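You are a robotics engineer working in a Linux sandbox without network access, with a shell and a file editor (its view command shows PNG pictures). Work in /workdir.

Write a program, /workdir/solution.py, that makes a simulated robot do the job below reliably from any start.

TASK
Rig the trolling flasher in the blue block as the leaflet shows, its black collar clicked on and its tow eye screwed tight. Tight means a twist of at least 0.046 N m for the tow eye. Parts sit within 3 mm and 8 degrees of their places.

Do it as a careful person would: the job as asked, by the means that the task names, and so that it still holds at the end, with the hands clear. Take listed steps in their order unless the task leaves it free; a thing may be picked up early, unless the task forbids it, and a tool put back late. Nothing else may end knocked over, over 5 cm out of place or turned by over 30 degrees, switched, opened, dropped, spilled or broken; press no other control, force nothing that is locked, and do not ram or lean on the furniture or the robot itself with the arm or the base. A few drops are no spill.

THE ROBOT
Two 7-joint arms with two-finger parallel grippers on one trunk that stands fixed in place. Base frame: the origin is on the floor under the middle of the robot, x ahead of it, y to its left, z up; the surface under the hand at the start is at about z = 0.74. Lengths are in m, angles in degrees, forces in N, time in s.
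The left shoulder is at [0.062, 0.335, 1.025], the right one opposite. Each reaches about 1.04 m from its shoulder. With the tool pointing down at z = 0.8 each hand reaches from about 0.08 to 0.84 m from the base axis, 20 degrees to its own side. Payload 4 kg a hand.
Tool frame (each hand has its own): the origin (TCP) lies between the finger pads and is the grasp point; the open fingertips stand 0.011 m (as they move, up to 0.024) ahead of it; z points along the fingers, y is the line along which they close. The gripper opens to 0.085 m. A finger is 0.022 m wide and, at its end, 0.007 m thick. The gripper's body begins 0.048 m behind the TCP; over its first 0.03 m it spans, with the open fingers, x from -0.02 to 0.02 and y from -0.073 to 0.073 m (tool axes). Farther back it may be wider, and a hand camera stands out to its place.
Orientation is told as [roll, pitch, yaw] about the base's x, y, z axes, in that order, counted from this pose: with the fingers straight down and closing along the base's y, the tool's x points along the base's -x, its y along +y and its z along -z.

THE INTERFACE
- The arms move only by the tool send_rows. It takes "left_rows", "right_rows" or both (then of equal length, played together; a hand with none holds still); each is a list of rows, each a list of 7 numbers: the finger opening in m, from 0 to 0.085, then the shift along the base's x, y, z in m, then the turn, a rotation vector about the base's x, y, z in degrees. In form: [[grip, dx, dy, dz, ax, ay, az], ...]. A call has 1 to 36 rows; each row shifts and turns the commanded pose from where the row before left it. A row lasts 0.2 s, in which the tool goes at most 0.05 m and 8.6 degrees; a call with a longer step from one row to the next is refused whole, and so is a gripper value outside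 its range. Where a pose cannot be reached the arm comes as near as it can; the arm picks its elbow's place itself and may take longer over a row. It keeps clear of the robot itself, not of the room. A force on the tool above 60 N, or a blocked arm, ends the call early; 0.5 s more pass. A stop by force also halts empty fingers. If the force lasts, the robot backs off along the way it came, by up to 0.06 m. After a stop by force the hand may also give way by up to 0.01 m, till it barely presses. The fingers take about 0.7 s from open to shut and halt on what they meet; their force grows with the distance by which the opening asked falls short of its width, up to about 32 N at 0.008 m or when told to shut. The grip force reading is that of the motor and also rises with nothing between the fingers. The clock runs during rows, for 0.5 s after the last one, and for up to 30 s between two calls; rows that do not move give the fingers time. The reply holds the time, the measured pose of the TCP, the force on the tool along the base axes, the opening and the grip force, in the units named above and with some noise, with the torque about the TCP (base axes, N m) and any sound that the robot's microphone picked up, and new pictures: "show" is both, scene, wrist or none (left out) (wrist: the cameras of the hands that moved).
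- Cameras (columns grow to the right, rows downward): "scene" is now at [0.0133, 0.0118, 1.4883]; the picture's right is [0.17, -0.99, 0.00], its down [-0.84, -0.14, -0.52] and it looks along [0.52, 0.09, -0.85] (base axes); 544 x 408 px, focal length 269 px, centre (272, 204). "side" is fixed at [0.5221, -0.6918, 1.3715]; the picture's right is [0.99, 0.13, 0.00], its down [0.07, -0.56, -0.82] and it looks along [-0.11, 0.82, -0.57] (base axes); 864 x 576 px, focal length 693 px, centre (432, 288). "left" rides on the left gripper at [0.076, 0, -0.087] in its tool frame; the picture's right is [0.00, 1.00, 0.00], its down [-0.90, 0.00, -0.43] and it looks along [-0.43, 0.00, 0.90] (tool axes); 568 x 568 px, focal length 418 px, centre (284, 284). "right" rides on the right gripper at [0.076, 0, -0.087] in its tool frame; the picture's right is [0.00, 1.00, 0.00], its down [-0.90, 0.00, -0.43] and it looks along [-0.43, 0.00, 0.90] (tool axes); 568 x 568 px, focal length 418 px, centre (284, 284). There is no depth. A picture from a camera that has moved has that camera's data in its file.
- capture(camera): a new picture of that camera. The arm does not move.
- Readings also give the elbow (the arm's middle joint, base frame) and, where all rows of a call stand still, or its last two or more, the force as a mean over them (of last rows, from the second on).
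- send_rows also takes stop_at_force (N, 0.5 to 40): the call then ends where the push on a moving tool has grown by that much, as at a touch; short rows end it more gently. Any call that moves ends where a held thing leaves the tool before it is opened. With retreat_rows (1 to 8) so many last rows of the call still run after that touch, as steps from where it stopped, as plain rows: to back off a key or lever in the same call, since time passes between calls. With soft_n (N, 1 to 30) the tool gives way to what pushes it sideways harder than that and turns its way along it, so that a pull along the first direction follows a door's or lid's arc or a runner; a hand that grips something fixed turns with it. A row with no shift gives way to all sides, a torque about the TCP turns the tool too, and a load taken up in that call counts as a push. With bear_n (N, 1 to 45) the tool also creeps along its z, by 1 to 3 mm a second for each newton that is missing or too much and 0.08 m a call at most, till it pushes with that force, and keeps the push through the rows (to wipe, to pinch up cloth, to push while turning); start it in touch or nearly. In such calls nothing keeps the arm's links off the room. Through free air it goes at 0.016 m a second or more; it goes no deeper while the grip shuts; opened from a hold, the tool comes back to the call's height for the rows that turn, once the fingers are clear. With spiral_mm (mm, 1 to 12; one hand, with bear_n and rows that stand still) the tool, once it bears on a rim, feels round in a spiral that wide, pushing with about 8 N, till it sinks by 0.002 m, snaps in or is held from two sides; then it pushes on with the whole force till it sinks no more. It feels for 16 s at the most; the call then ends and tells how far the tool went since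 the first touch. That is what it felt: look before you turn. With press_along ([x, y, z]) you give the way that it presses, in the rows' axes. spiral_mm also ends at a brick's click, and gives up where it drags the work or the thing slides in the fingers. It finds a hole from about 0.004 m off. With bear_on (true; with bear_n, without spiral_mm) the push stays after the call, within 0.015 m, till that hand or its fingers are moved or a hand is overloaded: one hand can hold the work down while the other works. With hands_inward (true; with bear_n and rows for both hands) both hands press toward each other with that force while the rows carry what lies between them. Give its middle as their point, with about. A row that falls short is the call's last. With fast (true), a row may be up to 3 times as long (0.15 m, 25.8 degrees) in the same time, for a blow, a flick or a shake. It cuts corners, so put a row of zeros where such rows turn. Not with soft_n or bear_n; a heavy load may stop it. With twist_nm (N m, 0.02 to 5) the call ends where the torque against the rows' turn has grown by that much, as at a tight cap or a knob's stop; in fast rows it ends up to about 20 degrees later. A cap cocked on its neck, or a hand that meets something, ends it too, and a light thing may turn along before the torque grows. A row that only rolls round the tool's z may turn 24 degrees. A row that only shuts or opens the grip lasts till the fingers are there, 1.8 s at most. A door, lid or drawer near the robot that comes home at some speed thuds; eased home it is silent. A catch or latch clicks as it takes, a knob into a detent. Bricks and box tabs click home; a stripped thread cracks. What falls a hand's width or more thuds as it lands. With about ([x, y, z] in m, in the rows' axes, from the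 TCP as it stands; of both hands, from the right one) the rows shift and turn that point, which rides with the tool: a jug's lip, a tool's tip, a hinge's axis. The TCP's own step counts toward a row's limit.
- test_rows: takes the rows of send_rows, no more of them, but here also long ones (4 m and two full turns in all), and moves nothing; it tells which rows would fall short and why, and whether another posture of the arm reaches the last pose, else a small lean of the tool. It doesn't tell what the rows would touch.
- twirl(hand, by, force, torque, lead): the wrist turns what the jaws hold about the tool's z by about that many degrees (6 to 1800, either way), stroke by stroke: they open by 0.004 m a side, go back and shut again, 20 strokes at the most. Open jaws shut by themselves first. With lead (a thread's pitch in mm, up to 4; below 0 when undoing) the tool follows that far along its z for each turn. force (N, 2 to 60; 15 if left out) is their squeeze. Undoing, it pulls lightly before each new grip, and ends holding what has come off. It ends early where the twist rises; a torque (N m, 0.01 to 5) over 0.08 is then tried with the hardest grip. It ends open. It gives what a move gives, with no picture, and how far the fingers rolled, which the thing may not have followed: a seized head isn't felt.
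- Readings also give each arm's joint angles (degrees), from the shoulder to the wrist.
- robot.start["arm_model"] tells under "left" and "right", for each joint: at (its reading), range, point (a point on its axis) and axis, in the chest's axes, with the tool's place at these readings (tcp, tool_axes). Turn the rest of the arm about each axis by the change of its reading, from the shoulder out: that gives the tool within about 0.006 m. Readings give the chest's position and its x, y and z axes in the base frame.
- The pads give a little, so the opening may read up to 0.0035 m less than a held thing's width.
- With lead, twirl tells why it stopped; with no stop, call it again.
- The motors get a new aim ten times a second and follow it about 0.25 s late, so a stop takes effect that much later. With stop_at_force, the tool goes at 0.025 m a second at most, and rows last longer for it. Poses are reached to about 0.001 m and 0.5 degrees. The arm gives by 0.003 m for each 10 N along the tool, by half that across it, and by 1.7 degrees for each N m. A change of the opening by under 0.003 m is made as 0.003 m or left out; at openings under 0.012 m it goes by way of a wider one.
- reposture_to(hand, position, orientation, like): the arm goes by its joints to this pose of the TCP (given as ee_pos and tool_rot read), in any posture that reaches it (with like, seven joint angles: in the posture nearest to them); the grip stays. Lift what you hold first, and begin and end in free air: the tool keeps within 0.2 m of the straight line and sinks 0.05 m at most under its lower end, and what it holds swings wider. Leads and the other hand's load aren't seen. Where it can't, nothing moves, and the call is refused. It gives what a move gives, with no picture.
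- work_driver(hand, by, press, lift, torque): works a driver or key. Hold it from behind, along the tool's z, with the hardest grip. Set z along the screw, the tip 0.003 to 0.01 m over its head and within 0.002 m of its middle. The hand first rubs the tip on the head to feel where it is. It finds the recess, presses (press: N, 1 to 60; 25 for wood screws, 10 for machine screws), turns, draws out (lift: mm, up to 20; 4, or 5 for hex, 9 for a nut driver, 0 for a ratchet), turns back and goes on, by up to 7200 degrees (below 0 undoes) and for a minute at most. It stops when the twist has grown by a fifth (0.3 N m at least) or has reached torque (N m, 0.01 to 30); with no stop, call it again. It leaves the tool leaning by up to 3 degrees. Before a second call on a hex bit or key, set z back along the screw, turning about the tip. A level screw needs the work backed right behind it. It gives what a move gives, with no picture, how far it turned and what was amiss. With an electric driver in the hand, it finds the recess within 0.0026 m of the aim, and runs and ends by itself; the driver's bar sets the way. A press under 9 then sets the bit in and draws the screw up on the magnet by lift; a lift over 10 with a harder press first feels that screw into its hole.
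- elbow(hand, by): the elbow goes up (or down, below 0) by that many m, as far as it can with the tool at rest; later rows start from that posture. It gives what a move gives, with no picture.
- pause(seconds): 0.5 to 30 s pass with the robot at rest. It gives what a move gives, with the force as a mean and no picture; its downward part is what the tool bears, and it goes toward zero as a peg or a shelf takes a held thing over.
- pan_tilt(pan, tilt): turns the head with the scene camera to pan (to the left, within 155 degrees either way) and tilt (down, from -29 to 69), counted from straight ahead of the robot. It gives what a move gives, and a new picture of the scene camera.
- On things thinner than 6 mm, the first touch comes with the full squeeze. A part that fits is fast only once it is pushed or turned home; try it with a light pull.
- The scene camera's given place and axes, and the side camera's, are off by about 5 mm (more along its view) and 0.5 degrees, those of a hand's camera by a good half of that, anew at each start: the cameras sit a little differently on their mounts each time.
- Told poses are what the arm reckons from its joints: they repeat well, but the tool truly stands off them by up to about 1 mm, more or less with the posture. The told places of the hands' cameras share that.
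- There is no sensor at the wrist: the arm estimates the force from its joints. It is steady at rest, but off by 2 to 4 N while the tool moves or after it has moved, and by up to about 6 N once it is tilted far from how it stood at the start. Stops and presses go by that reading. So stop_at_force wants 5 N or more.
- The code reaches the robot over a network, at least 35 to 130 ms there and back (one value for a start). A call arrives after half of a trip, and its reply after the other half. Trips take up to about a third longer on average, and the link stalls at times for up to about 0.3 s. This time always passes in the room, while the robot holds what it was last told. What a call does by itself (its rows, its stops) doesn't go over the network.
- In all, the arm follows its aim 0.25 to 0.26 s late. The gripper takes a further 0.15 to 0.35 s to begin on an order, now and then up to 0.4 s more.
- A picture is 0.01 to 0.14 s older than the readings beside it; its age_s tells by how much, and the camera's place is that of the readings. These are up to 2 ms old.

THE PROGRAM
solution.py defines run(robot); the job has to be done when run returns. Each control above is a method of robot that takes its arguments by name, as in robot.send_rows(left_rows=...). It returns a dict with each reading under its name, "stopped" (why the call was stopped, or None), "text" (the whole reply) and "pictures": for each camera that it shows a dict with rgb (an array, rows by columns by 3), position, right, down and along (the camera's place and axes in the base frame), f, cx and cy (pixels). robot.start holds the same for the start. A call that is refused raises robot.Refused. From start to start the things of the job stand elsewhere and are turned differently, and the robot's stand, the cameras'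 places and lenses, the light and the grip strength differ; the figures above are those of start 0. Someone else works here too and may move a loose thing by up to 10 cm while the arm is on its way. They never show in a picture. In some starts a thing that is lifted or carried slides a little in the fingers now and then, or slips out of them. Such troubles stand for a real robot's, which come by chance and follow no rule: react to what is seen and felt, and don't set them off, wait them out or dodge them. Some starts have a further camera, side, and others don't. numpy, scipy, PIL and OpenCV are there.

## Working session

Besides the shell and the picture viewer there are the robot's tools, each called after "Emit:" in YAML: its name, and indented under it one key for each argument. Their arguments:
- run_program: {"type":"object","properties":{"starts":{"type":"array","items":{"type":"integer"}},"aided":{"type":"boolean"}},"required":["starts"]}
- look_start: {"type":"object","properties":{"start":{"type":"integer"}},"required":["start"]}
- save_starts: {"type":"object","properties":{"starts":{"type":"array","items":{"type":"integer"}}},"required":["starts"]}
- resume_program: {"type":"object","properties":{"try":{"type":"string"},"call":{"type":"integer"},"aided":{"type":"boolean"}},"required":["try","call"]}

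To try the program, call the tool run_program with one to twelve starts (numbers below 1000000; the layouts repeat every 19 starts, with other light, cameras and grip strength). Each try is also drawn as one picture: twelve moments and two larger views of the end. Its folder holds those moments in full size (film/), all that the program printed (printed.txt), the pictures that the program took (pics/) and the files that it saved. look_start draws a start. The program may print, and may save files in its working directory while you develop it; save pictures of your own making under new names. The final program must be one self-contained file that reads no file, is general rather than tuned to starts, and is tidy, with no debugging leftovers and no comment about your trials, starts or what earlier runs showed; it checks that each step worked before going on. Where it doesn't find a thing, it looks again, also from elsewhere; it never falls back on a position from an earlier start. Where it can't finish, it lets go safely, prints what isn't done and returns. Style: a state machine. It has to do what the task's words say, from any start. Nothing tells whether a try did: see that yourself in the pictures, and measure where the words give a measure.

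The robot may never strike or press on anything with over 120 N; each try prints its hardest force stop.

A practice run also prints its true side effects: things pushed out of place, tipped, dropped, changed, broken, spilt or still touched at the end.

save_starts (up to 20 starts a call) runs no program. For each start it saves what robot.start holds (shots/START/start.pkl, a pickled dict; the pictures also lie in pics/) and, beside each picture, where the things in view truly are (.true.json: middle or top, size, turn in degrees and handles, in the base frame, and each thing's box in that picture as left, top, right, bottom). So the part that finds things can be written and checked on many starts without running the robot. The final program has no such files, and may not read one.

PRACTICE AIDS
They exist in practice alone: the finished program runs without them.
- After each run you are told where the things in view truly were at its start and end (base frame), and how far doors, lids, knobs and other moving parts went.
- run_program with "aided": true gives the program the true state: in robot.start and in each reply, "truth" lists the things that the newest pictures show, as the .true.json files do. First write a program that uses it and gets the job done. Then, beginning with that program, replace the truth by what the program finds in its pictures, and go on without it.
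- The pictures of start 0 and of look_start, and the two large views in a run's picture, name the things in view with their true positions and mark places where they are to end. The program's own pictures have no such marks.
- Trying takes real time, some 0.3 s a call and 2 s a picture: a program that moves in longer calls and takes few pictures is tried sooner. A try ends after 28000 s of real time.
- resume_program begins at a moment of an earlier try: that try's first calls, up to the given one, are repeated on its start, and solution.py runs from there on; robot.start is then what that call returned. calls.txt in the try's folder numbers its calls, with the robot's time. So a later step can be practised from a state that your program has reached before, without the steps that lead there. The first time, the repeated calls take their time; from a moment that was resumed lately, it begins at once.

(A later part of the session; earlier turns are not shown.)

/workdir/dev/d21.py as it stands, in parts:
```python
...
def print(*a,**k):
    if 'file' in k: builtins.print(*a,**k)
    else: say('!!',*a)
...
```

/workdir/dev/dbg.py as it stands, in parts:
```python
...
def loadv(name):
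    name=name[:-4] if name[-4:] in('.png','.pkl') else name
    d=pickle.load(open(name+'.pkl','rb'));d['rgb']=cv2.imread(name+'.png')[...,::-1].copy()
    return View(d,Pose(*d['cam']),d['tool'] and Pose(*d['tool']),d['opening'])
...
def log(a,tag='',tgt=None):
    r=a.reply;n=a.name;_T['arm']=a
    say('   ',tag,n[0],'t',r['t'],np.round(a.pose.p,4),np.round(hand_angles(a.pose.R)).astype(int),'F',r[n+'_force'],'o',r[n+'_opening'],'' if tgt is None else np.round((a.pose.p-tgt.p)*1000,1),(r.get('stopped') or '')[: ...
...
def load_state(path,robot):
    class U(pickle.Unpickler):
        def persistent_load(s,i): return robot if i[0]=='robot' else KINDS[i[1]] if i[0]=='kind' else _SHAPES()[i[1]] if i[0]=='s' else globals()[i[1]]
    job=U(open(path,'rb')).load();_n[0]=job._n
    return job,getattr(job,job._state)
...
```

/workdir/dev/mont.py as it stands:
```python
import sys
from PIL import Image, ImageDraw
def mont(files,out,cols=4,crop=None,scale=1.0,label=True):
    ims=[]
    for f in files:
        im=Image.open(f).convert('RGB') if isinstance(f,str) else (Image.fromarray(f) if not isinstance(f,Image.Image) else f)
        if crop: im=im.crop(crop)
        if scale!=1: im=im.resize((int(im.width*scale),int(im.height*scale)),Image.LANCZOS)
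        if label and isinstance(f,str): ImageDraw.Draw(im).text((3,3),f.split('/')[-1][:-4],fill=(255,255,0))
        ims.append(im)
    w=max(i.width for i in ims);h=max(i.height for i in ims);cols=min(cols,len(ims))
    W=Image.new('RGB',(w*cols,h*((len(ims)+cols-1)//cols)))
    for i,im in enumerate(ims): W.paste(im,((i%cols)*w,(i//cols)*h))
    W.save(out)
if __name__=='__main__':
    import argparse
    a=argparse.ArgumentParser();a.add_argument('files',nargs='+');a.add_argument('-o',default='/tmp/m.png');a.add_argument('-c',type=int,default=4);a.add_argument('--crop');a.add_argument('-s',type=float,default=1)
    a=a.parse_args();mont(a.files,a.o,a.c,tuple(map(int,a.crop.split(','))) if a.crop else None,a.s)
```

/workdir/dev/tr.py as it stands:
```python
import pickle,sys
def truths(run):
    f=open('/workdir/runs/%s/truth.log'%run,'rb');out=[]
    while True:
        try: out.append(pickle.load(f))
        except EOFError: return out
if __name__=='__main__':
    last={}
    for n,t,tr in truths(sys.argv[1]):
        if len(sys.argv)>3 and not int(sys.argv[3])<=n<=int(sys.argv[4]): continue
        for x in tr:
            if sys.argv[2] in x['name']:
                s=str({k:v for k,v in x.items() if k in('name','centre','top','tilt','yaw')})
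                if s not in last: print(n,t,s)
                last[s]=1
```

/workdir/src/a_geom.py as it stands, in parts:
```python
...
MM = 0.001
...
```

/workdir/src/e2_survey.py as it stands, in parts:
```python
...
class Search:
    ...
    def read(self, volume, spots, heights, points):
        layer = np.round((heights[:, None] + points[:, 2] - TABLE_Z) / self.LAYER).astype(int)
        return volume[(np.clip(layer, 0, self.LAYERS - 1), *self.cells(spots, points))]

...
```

View /tmp/m.png

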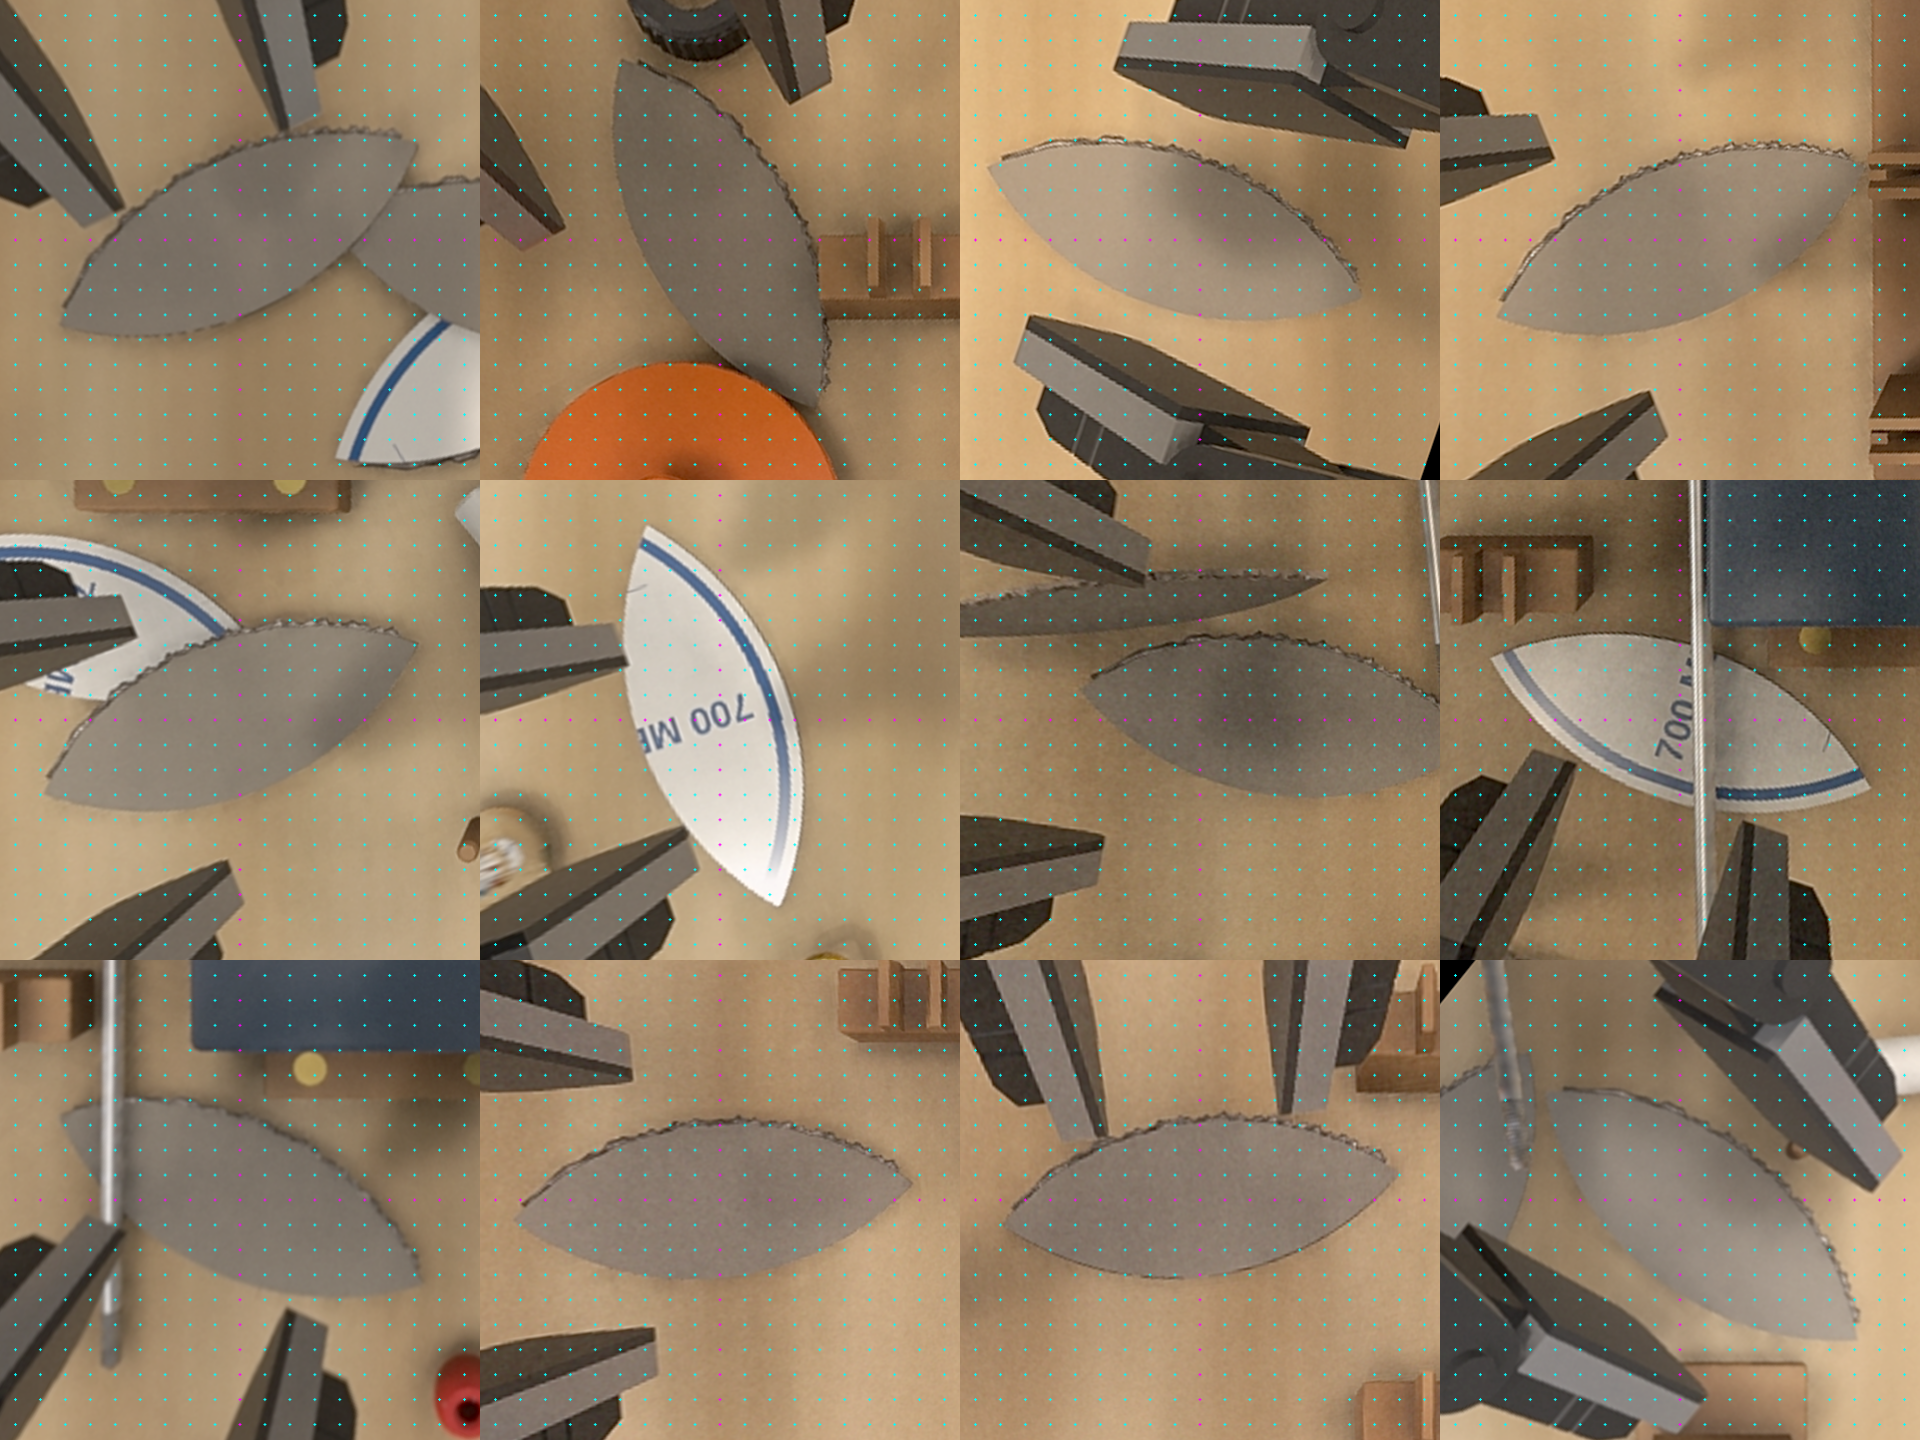

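```bash
cd /workdir && cat > /tmp/a.py <<'E'
exec(open('/workdir/dev/env.py').read())
ims=[]
for f in ('019_start28/v123a_located_leaf','019_start28/v131b_located_leaf','019_start28/v144a_located_leaf','021_start44/flat2_3_a'):
    v=loadv('/workdir/runs/'+f);ims.append(cv2.resize(v.rgb,(800,800),interpolation=cv2.INTER_CUBIC))
mont(ims,'/tmp/m.png',2)
E
python3 /tmp/a.py; grep -E "leaf" runs/019_start28/log.txt | grep -E "located|survey" | cut -c1-200 | tail -16
```

```text
#040 survey leaf [ 0.6097 -0.3612  0.8344] lean 0.0 yaw 2.5  share 0.464 
#097 located leaf carrier [0.5841 0.1302 0.7848] lean 1.3 yaw 71.1 d [ 1.3 -0.  -0.2] rot [-0.5 -1.3 -0.1] share 0.559 TRUE err [ 1.4  0.1 -1.2] tilt 0 yaw -109.0
#113 located leaf [ 0.6098 -0.2256  0.835 ] lean 0.4 yaw 0.5 d [-0.  -0.9  0.9] rot [ 0.2 -0.5  3.7] share 0.730 TRUE err [-1.  -0.5  1. ] tilt 1 yaw 0.0
#118 located leaf [ 0.61   -0.2707  0.8353] lean 0.5 yaw 0.7 d [ 0.9 -0.1  1.1] rot [ 0.2 -0.5  1.5] share 0.725 TRUE err [-0.8 -0.6  1.3] tilt 1 yaw 0.0
#123 located leaf [ 0.6218 -0.3268  0.8345] lean 0.5 yaw 87.3 d [0.4 1.3 0.5] rot [ 0.   0.5 -0.8] share 0.471 TRUE err [ 10.6 -11.8   0.5] tilt 1 yaw 0.0
== ck 375 survey 11 leaf t 919.0
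#124 survey leaf hood [ 0.521  -0.3318  0.7724] lean 0.3 yaw -4.0  share 0.863 
#127 survey leaf [ 0.6088 -0.3605  0.8338] lean 0.2 yaw -2.8  share 0.443 
#128 survey leaf [ 0.6078 -0.3152  0.8344] lean 0.2 yaw -1.1  share 0.455 
#131 located leaf [ 0.6086 -0.3151  0.8343] lean 0.5 yaw -1.3 d [ 0.8  0.1 -0. ] rot [ 0.3 -0.6 -0.2] share 0.747 TRUE err [-1.1 -0.   0.4] tilt 1 yaw 0.0
#136 located leaf [ 0.6097 -0.3609  0.8344] lean 0.7 yaw 0.7 d [ 1.  -0.4  0.6] rot [ 0.6 -0.4  3.5] share 0.697 TRUE err [-1.  -0.7  0.4] tilt 1 yaw 0.0
== ck 432 survey 12 leaf t 1048.7
#138 survey leaf hood [ 0.5211 -0.3318  0.7717] lean 0.2 yaw -4.2  share 0.856 
#141 survey leaf [ 0.6095 -0.3621  0.8342] lean 0.2 yaw 1.8  share 0.556 
#144 located leaf [ 0.6087 -0.3613  0.8341] lean 1.4 yaw 3.5 d [-0.8  0.8 -0.1] rot [ 0.8 -1.   1.7] share 0.712 TRUE err [-1.8  0.2  0.1] tilt 2 yaw 0.0
#149 located leaf hood [ 0.5218 -0.3314  0.7721] lean 0.3 yaw 2.2 d [0.7 0.4 0.4] rot [ 0.  -0.1  6.3] share 0.794 TRUE err [-0.2  0.6  0.1] tilt 0 yaw -133.0
```

View /tmp/m.png

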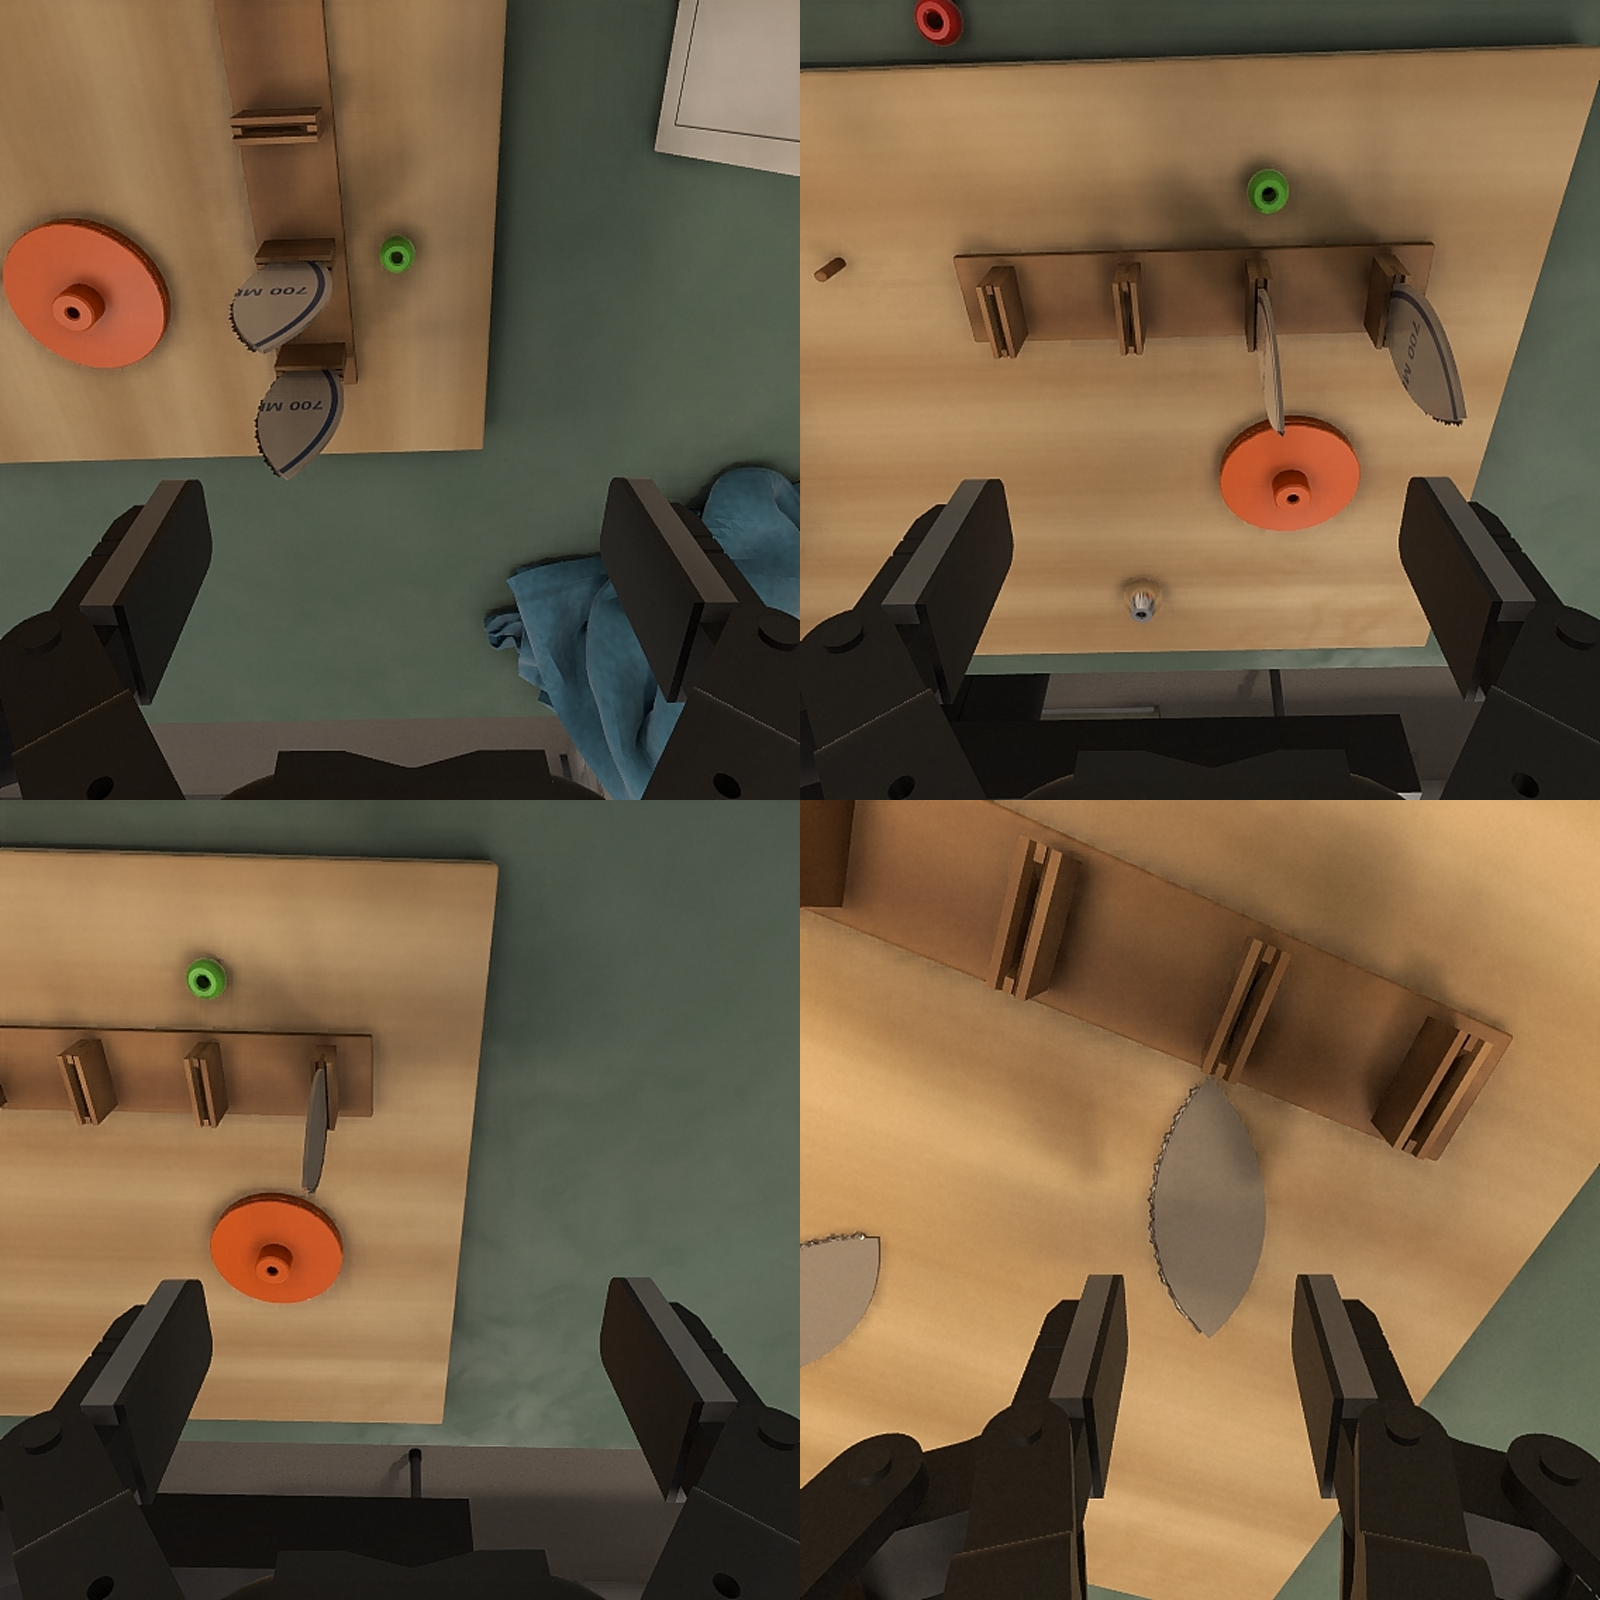

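```bash
cd /workdir
cat > /tmp/a.py <<'E'
exec(open('/workdir/dev/env.py').read())
from tr import truths
for d in sorted(glob.glob('/workdir/runs/0[12][90]_start*')):
    if '010_' in d: continue
    cks=sorted(glob.glob(d+'/ck_*.st'))
    class Trial(Rigger): pass
    try: job,_=load_state(cks[2],None)
    except Exception as e: print(d,e);continue
    T=truths(d.split('/')[-1]);first={}
    jumps=[]
    tube=[t for _,_,tr in T for t in tr if t['name']=='core tube'][0]['centre']
    c=np.array(tube)-[.125,-.139,0]+[.035,-.014,0]
    print(d[-7:],np.round((job.bench.board.p-c)[:2]/MM,1),round(job.bench.board.yaw,2),np.round((job.block.pose.p-c-[.04,0,0])[:2]/MM,1),[l.strip()[:70] for l in open(d+'/log.txt') if 'not where it was' in l][:3])
E
python3 /tmp/a.py
```

```text
start19 [-0.9 -0.4] -0.14 [-0.6 -1.1] []
start20 [-0.6 -0. ] -0.08 [-0.3 -0.4] ['!! Step 5: the disc star is not where it was.', '!! Step 5: the disc star is not where it was.', '!! Step 5: the disc star is not where it was.']
start21 [-0.7  1.4] 0.03 [-0.4  0.6] []
start22 [-0.4  0.2] -0.02 [-0.1  0.2] ['!! Step 14: the leaf hood is not where it was.']
start23 [-0.6 -0.3] -0.13 [-0.2 -0.1] []
start24 [-1.  -0.8] -0.0 [-0.9  0.6] []
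start25 [-1.8 -0.3] 0.07 [-1.2  0.5] []
start26 [0.1 0.3] -0.03 [0.2 1.4] []
start27 [ 0.2 -0.4] 0.02 [0.7 0.9] []
start28 [-0.8  0.2] -0.08 [-0.6  0.6] ['!! Step 2: the keel weight is not where it was.']
start29 [-1.1  0.7] -0.18 [-1.2 -0.4] []
start30 [-0.7 -0.4] -0.09 [-0.6 -0.6] []
start31 [0.4 0.6] 0.01 [0.5 1.1] []
start32 [-0.3 -0.7] 0.01 [-0.3  1.1] []
start33 [-0.3  0.6] 0.03 [0.  0.4] []
start34 [-0.9  1. ] -0.05 [-0.8  0.5] []
start35 [-0.5 -0.2] -0.09 [-0.2 -0.2] []
start36 [-1.1  0.1] 0.06 [-0.8  0.5] []
start37 [-0.4 -0. ] -0.04 [-0.6  0.2] ['!! Step 7: the tow eye is not where it was.', '!! Step 7: the tow eye is not where it was.', '!! Step 7: the tow eye is not where it was.']
start38 [-0.1 -0.1] 0.01 [-0.  -0.3] []
start39 [-1.  -0.6] -0.01 [-0.3 -0.6] []
start40 [-0.6 -0.1] 0.0 [-0.1 -0.2] []
start41 [-0.2  0.3] -0.27 [-0.8 -0.2] []
start42 [0.1 0.5] -0.04 [0.4 2.4] []
```

```bash
cd /workdir; wc -l src/*; cat src/a_geom.py src/b_arm.py
```

```text
   124 src/a_geom.py
   329 src/b_arm.py
   322 src/c_shapes.py
   162 src/d_world.py
   226 src/e2_survey.py
   175 src/e_motion.py
    80 src/f_grasp.py
   680 src/g_job.py
  2098 total
"""Rigs the trolling flasher in the blue block, in the order of its leaflet."""
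import contextlib
import copy
import itertools

import cv2
import numpy as np
from scipy.spatial.transform import Rotation

MM = 0.001
UP = np.array([0.0, 0.0, 1.0])
FINGERS_DOWN = np.diag([-1.0, 1.0, -1.0])
TABLE_Z, BOARD_Z = 0.74, 0.758
QUARTER = np.array([[0.0, 1.0], [-1.0, 0.0]])


class Trouble(Exception):
    """A step did not work out."""


# ---------------------------------------------------------------- geometry

def unit(v):
    v = np.asarray(v, float)
    return v / np.maximum(np.linalg.norm(v, axis=-1, keepdims=True), 1e-12)


def norm(v):
    return np.linalg.norm(v, axis=-1)


def turn(rotvec):
    """Rotation matrix of a rotation vector in radians."""
    x, y, z = rotvec
    angle = np.sqrt(x * x + y * y + z * z) + 1e-15
    k = np.array([[0, -z, y], [z, 0, -x], [-y, x, 0]]) / angle
    return np.eye(3) + np.sin(angle) * k + (1 - np.cos(angle)) * k @ k


def rotvec(R):
    return Rotation.from_matrix(R).as_rotvec()


def spin(degrees):
    return turn(UP * np.radians(degrees))


def heading(degrees):
    return spin(degrees)[:, 0]


def azimuth(v):
    return np.degrees(np.arctan2(v[1], v[0]))


def wrap(degrees, period=360.0):
    return (degrees + period / 2) % period - period / 2


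def lean(axis):
    """Angle between an axis and the vertical, in degrees."""
    return np.degrees(np.arccos(np.clip(axis[2], -1, 1)))


def angle_between(A, B):
    """How far two sets of axes are turned from each other, in degrees."""
    return np.degrees(np.arccos(np.clip((np.sum(A * B) - 1) / 2, -1, 1)))


def swing(a, b):
    """Shortest rotation that takes direction a to direction b."""
    a, b = unit(a), unit(b)
    normal = np.cross(a, b)
    if norm(normal) < 1e-9:
        normal = np.cross(a, [0.6, 0.8, 0.0] if abs(a[2]) > 0.5 else UP) * 1e-9
    return turn(unit(normal) * np.arctan2(norm(normal), a @ b))


def hand(az, tilt):
    """Tool axes with the camera side toward az; tilt swings the fingers that way, camera on top."""
    return spin(az) @ turn([0, -np.radians(tilt), 0]) @ np.diag([1.0, -1.0, -1.0])


def hand_angles(R):
    az = azimuth(R[:, 1]) + 90
    return wrap(az), np.degrees(np.arctan2(R[:, 2] @ heading(az), -R[2, 2]))


def at_height(p, z):
    return np.array([p[0], p[1], z])


class Pose:
    """Place and axes of a frame."""

    def __init__(self, p=(0, 0, 0), R=None):
        self.p = np.array(p, float)
        self.R = np.eye(3) if R is None else np.array(R, float)

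    def __call__(self, points):
        return np.asarray(points) @ self.R.T + self.p

    def __matmul__(self, other):
        return Pose(self(other.p), self.R @ other.R)

    def local(self, points):
        return (np.asarray(points) - self.p) @ self.R

    def inverse(self):
        return Pose(-self.p @ self.R, self.R.T)

    def shifted(self, by):
        return Pose(self.p + by, self.R)

    def nudged(self, x):
        return Pose(self.p + x[:3], turn(x[3:]) @ self.R)

    @property
    def axis(self):
        return self.R[:, 2]

    @property
    def yaw(self):
        return azimuth(self.R[:, 0])


# ---------------------------------------------------------------- pictures

def sample(img, uv):
    shape = uv.shape[:-1]
    flat = uv.reshape(shape[0], -1, 2).astype(np.float32)
    got = cv2.remap(img, flat[..., 0], flat[..., 1], cv2.INTER_LINEAR, borderMode=cv2.BORDER_REPLICATE)
    return got.reshape(*shape, -1)


def segment(a, b, count):
    """Points along a straight edge, and its direction at each."""
    a, b = np.array(a, float), np.array(b, float)
    return a + (np.arange(count)[:, None] + 0.5) / count * (b - a), np.tile(unit(b - a), (count, 1))


def stack(pieces):
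    return tuple(np.concatenate(column) for column in zip(*pieces))


def refine(residuals, x, sigma, rounds=2, prior=None):
    """Gauss-Newton steps on residuals(x), with a prior of spread sigma."""
    x, sigma = np.array(x, float), np.asarray(sigma, float)
    prior = np.zeros(len(x)) if prior is None else prior
    for _ in range(rounds):
        r = residuals(x)
        J = np.array([(residuals(x + step) - r) * 100 for step in np.diag(sigma) / 100]).T
        x -= sigma * np.linalg.solve(J.T @ J + np.eye(len(x)), J.T @ r + (x - prior) / sigma)
    return x


class View:
    """A picture with the pose of its camera (axes: right, down, along)."""

    def __init__(self, picture, camera, tool=None, opening=0.085):
        self.rgb = np.asarray(picture["rgb"])[..., :3]
        self.camera, self.tool, self.opening, self.bench = camera, tool, opening, None
        self.f = picture["f"]
        self.centre = np.array([picture["cx"], picture["cy"]]) - 0.5
        self.size = np.array(self.rgb.shape[1::-1])
        self.img = cv2.GaussianBlur((self.rgb.astype(np.float32) / 255) ** 0.6, (0, 0), 0.7)
        self.covered = finger_mask(self) if tool else np.zeros(self.rgb.shape[:2], np.uint8)

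    def in_hand(self):
        """The same picture, with its camera given in the tool frame."""
        view = copy.copy(self)
        view.camera, view.tool = self.tool.inverse() @ self.camera, Pose()
        return view

    def project(self, points):
        q = self.camera.local(points)
        return q[..., :2] / np.maximum(q[..., 2:], 1e-3) * self.f + self.centre

    def contains(self, uv, margin=3):
        return np.all((uv >= margin) & (uv < self.size - margin), axis=-1)

    def rays(self, uv):
        xy = (np.asarray(uv, float) - self.centre) / self.f
        return np.concatenate([xy, np.ones_like(xy[..., :1])], -1) @ self.camera.R.T

    def hit(self, uv, z):
        """Where pixels lie in the level plane at height z."""
        d = self.rays(uv)
        return self.camera.p + d * (z - self.camera.p[2]) / d[..., 2:]

    def outline(self, points, tangents):
        """Pixels of edge points, and the edges' normals there."""
        uv = self.project(points)
        return uv, unit(self.project(points + 1e-4 * tangents) - uv) @ QUARTER

    def contrast(self, uv, normals, reach, sign=None):
        """Edge strength along the normals, in steps of half a pixel."""
        steps = np.arange(-reach - 1, reach + 1.01, 0.5)
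        line = uv[:, None] + steps[None, :, None] * normals[:, None]
        side = 1.5 * (normals @ QUARTER)[:, None]
        profile = (sample(self.img, line - side) + sample(self.img, line) + sample(self.img, line + side)) / 3
        slope = profile[:, 2:] - profile[:, :-2]
        strength = norm(slope)
        if sign is not None:
            signed = np.maximum(0, slope.sum(2) * sign[:, None] / np.sqrt(3))
            strength = np.where(sign[:, None] == 0, strength, signed)
        return steps[1:-1], strength

    def nearest_edges(self, uv, normals, reach, sign=None):
        """Offset and strength of the best edge near each pixel."""
        steps, g = self.contrast(uv, normals, reach, sign)
        peak = (g[:, 1:-1] >= g[:, :-2]) & (g[:, 1:-1] > g[:, 2:])
        merit = peak * np.sqrt(g[:, 1:-1]) * np.exp(-0.5 * (steps[1:-1] / reach) ** 2)
        k, i = merit.argmax(1) + 1, np.arange(len(uv))
        a, b, c = g[i, k - 1], g[i, k], g[i, k + 1]
        offset = steps[k] + 0.5 * np.clip(0.5 * (a - c) / np.minimum(a - 2 * b + c, -1e-6), -0.5, 0.5)
        return offset, b * (merit.max(1) > 0)


# ---------------------------------------------------------------- the hand

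CAMERA_MOUNT = Pose([0.0762, 0, -0.0867], np.array([[0, 1, 0], [-0.9023, 0, -0.4311], [-0.4311, 0, 0.9023]]).T)
PAD_HALF, PAD_LENGTH, OPEN = 11 * MM, 37.5 * MM, 0.085


def fingertip(opening):
    """How far the fingertips stand ahead of the TCP."""
    return np.sqrt(57.15 ** 2 - (opening / MM / 2 - 5.3) ** 2) * MM - 32.9 * MM


def pad_edges():
    """Edges of the open pads in the tool frame, with the way to their brighter side."""
    face, tip = 42.6, 10.4
    lines = [((11, face + 1.35, -25), (11, face + 1.35, 5), 14, (0, 1, 0)),
             ((11, face + 6.45, -25), (11, face + 6.45, -8), 8, (0, -1, 0)),
             ((11, face + 2, -27.1), (11, face + 5.5, -27.1), 6, (0, 0, 1)),
             ((-11, face, -25), (-11, face, 5), 14, (0, -1, 0)),
             ((-6, face, tip), (5, face, tip), 8, (0, -1, 0)),
             ((10, face + 1.5, 8.1), (10, face + 5, 8.1), 5, (0, 0, 0))]
    pieces = []
    for mirror in ([1, 1, 1], [1, -1, 1]):
        for a, b, count, bright in lines:
            points, tangents = segment(a, b, count)
            pieces.append((points * mirror * MM, tangents * mirror, np.tile(bright, (count, 1)) * mirror))
    return stack(pieces)


def find_mount(picture):
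    """The camera's pose on the hand, from where it sees the open pads; and the share of edges that fit."""
    points, tangents, bright = pad_edges()
    sigma = np.repeat([2.5 * MM, 0.004], 3)
    view = View(picture, CAMERA_MOUNT)

    def pixels(x):
        view.camera = CAMERA_MOUNT.nudged(x)
        return view.project(points)

    target, normals = view.outline(points, tangents)
    sign = np.sign(np.round(((view.project(points + 1e-4 * bright) - target) * normals).sum(1), 6))
    gray = cv2.GaussianBlur(view.img.mean(2), (0, 0), 1.5)
    slope = np.dstack([cv2.Sobel(gray, -1, 1, 0), cv2.Sobel(gray, -1, 0, 1)]) / 8
    shifts = np.mgrid[-42:43:1.5, -42:43:1.5].reshape(2, -1).T
    for side in np.split(np.arange(len(points)), 2):
        g = (sample(slope, target[side, None] + shifts) * normals[side, None]).sum(2) * sign[side, None]
        target[side] += shifts[np.clip(g, -0.02, 0.02).mean(0).argmax()]
    x = refine(lambda x: (pixels(x) - target).ravel() / 10, np.zeros(6), sigma)
    for reach in (6, 4, 3, 2, 2):
        uv = pixels(x)
        offset, strength = view.nearest_edges(uv, normals, reach, sign)
        target = uv + normals * offset[:, None]
        for _ in range(3):
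            miss = ((pixels(x) - target) * normals).sum(1)
            weight = np.clip(strength / 0.02, 0, 1) / np.sqrt(1 + (4 * miss / reach) ** 2) / 0.4
            x = refine(lambda x: ((pixels(x) - target) * normals).sum(1) * weight, x, sigma, 1)
    return CAMERA_MOUNT.nudged(x), np.mean((abs(miss) < 0.7) & (strength > 0.01))


class Chain:
    """Kinematics of one arm, to tell in advance what it can reach and where its elbow will go."""

    def __init__(self, start, name):
        model = start["arm_model"][name]
        chest = Pose(start["chest position"], np.array(start["chest axes"]).T)
        self.zero, self.limits = np.array(model["at"]), np.array(model["range"])
        self.points, self.axes = chest(model["point"]), unit(np.array(model["axis"]) @ chest.R.T)
        self.tool = chest @ Pose(model["tcp"], Rotation.from_matrix(np.array(model["tool_axes"]).T).as_matrix())
        self.shoulder = self.points[1]

    def forward(self, q):
        """The tool's pose, and a point and the axis of each joint."""
        R, t = np.eye(3), np.zeros(3)
        points, axes = np.zeros((7, 3)), np.zeros((7, 3))
        for i, angle in enumerate(np.radians(q - self.zero)):
            points[i], axes[i] = R @ self.points[i] + t, R @ self.axes[i]
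            R = R @ turn(self.axes[i] * angle)
            t = points[i] - R @ self.points[i]
        return Pose(t, R) @ self.tool, points, axes

    def wrist(self, pose):
        """The wrist's place for a tool pose, from the shoulder."""
        return pose.p - 0.31 * pose.axis - self.shoulder

    def solve(self, q, pose, rounds, free=1.0):
        """The joint angles nearest to q that give a pose, or None."""
        for _ in range(rounds):
            tool, points, axes = self.forward(q)
            error = np.r_[pose.p - tool.p, 0.3 * rotvec(pose.R @ tool.R.T)]
            if norm(error) < 4e-4:
                return q
            J = np.vstack([np.cross(axes, tool.p - points).T, 0.3 * axes.T]) * free
            dq = np.degrees(J.T @ np.linalg.solve(J @ J.T + 2e-5 * np.eye(6), error))
            q = q + dq * min(1, 30 / abs(dq).max())
        return None

    def within(self, q):
        """Whether the joints are off their stops, with the wrist bent the usual way and the upper arm not leaning back."""
        return np.all((q > self.limits[:, 0] + 4) & (q < self.limits[:, 1] - 3)) and q[5] > 8 and q[1] > -20

    def postures(self, pose):
        """Joint angles for a pose, those with the elbow highest first."""
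        wrist = self.wrist(pose)
        for swivel in (0, 20, -20, 45, -45) if 0.265 < norm(wrist) < 0.728 else ():
            seed = np.array([azimuth(wrist) * self.axes[0, 2] + 0.7 * swivel, 35, swivel, 100, 0, 50, 0])
            q = self.solve(seed, pose, 25, np.arange(7) != 2)
            if q is not None and wrap(q[5]) < 0:
                q = self.solve(q * [1, 1, 1, 1, 1, -1, 1] + [0, 0, 0, 0, 180, 0, 180], pose, 6)
            if q is not None and self.within(wrap(q)):
                yield wrap(q)

    def follow(self, q, poses):
        """The joint angles along a path of small steps; None if it meets a stop or whips the arm round."""
        track = []
        for pose in poses:
            last, q = q, self.solve(q, pose, 6)
            if q is None or not self.within(q) or (track and abs(q - last).max() > 13):
                return None
            track.append(q)
        return track

    def hops(self, a, b):
        """Stops on the straight way by the joints from a to b, between which the tool neither swings wide nor sags."""
        places = np.array([self.forward(q)[0].p for q in np.linspace(a, b, 9)])
        swings = norm(places - np.linspace(places[0], places[-1], 9)).max()
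        if swings < 0.12 and places[[0, -1], 2].min() - places[:, 2].min() < 0.03 and abs(b - a).max() < 165:
            return [b]
        return self.hops(a, (a + b) / 2) + self.hops((a + b) / 2, b)

    def lifted(self, q, height):
        """A posture like q with the tool at a height at least, drawn toward the shoulder if that is out of reach."""
        pose = self.forward(q)[0]
        pose = pose.shifted(UP * max(0.0, height - pose.p[2]))
        while norm(self.wrist(pose)) > 0.71:
            pose = pose.shifted(-0.01 * unit(self.wrist(pose) * [1, 1, 0]))
        return self.solve(q, pose, 25)


class Arm:
    """One arm with its gripper and camera. Rows are steps of the commanded pose, which is kept as aim."""

    def __init__(self, robot, name):
        self.robot, self.name = robot, name
        self.chain = Chain(robot.start, name)
        self.mount = CAMERA_MOUNT
        self.load, self.held, self.width = None, None, 0.0
        self.read(robot.start)
        self.aim, self.grip = self.pose, min(OPEN, self.opening)
        self.heard = ""

    def read(self, reply):
        self.reply = reply
        angles = Rotation.from_euler("xyz", reply[self.name + "_tool_rot"], degrees=True)
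        self.pose = Pose(reply[self.name + "_ee_pos"], angles.as_matrix() @ FINGERS_DOWN)
        self.opening = reply[self.name + "_opening"]
        self.force = np.array(reply[self.name + "_force"])
        self.joints = np.array(reply[self.name + "_joint angles"])

    def rows(self, poses, step=0.045, turn_step=8.0):
        rows, last = [], self.aim
        for pose in poses:
            change = np.r_[pose.p - last.p, np.degrees(rotvec(pose.R @ last.R.T))]
            count = int(np.ceil(max(norm(change[:3]) / step, norm(change[3:]) / turn_step, 1e-9)))
            rows += [[self.grip, *map(float, change / count)]] * count
            last = pose
        return rows

    def move(self, *poses, step=0.045, turn_step=8.0, rest=0, show=None, **options):
        """Moves through poses and tells whether it got to the last."""
        rows = self.rows(poses, step, turn_step) + [[self.grip, 0, 0, 0, 0, 0, 0]] * rest
        for first in range(0, len(rows), 36):
            batch = rows[first:first + 36]
            if show and first + 36 >= len(rows):
                options["show"] = show
            self.read(self.robot.send_rows(**{self.name + "_rows": batch}, **options))
            self.heard += self.reply["text"]
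            for row in batch:
                self.aim = self.aim.nudged(np.r_[row[1:4], np.radians(row[4:])])
            astray = norm(self.pose.p - self.aim.p) > 6 * MM or norm(rotvec(self.pose.R @ self.aim.R.T)) > 0.04
            if self.reply["stopped"] or astray or "bear_n" in options:
                self.aim = self.pose
                self.check_load()
                return False
            self.check_load()
        return True

    def press(self, force, way, *poses, rest=4):
        """Pushes along a way, also while it turns slowly through poses."""
        self.move(*poses, turn_step=0.7, rest=rest, bear_n=force, press_along=list(map(float, way)))

    def take_stock(self):
        """Reads anew where the arm is, after a call that was broken off."""
        self.read(self.robot.pause(seconds=0.5))
        self.aim = self.pose

    def check_load(self):
        if self.load and self.opening < max(self.width / 2, self.width - 5 * MM):
            lost, self.load = self.load, None
            raise Trouble("the %s slipped from the fingers" % lost.kind.name)

    def settle(self, pose, point=(0, 0, 0), rise=9 * MM):
        """Comes down to a pose again and again, aiming off till a point of the tool stands where it should."""
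        offset = np.zeros(3)
        for _ in range(4):
            aim = pose.shifted(offset)
            self.move(aim.shifted([2 * MM, 2 * MM, rise]), *[aim.shifted(UP * rise * k / 6) for k in (3, 2, 1, 0)], rest=1)
            miss = pose(point) - self.pose(point)
            if norm(miss[:2]) < 0.35 * MM:
                break
            offset += 0.8 * np.clip(miss, -2 * MM, 2 * MM)

    def slide(self, by, step=0.045, **options):
        return self.move(self.aim.shifted(by), step=step, **options)

    def set_grip(self, opening, rest=2):
        self.grip = float(np.clip(opening, 0, OPEN))
        self.move(rest=rest)

    def reposture(self, pose, joints):
        angles = Rotation.from_matrix(pose.R @ FINGERS_DOWN).as_euler("xyz", degrees=True)
        try:
            self.read(self.robot.reposture_to(hand=self.name, position=pose.p.tolist(), orientation=angles.tolist(),
                                              like=joints.tolist()))
        except self.robot.Refused:
            return False
        self.aim = pose if norm(pose.p - self.pose.p) < 4 * MM else self.pose
        self.check_load()
        return True

    def look(self, *poses, **options):
        """A picture of the hand's camera, taken at rest after the given move."""
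        self.move(*poses, rest=2, show="wrist", **options)
        pictures = self.reply["pictures"]
        picture = pictures.get(self.name) or self.robot.capture(camera=self.name)["pictures"][self.name]
        return View(picture, self.pose @ self.mount, self.pose, self.opening)
```

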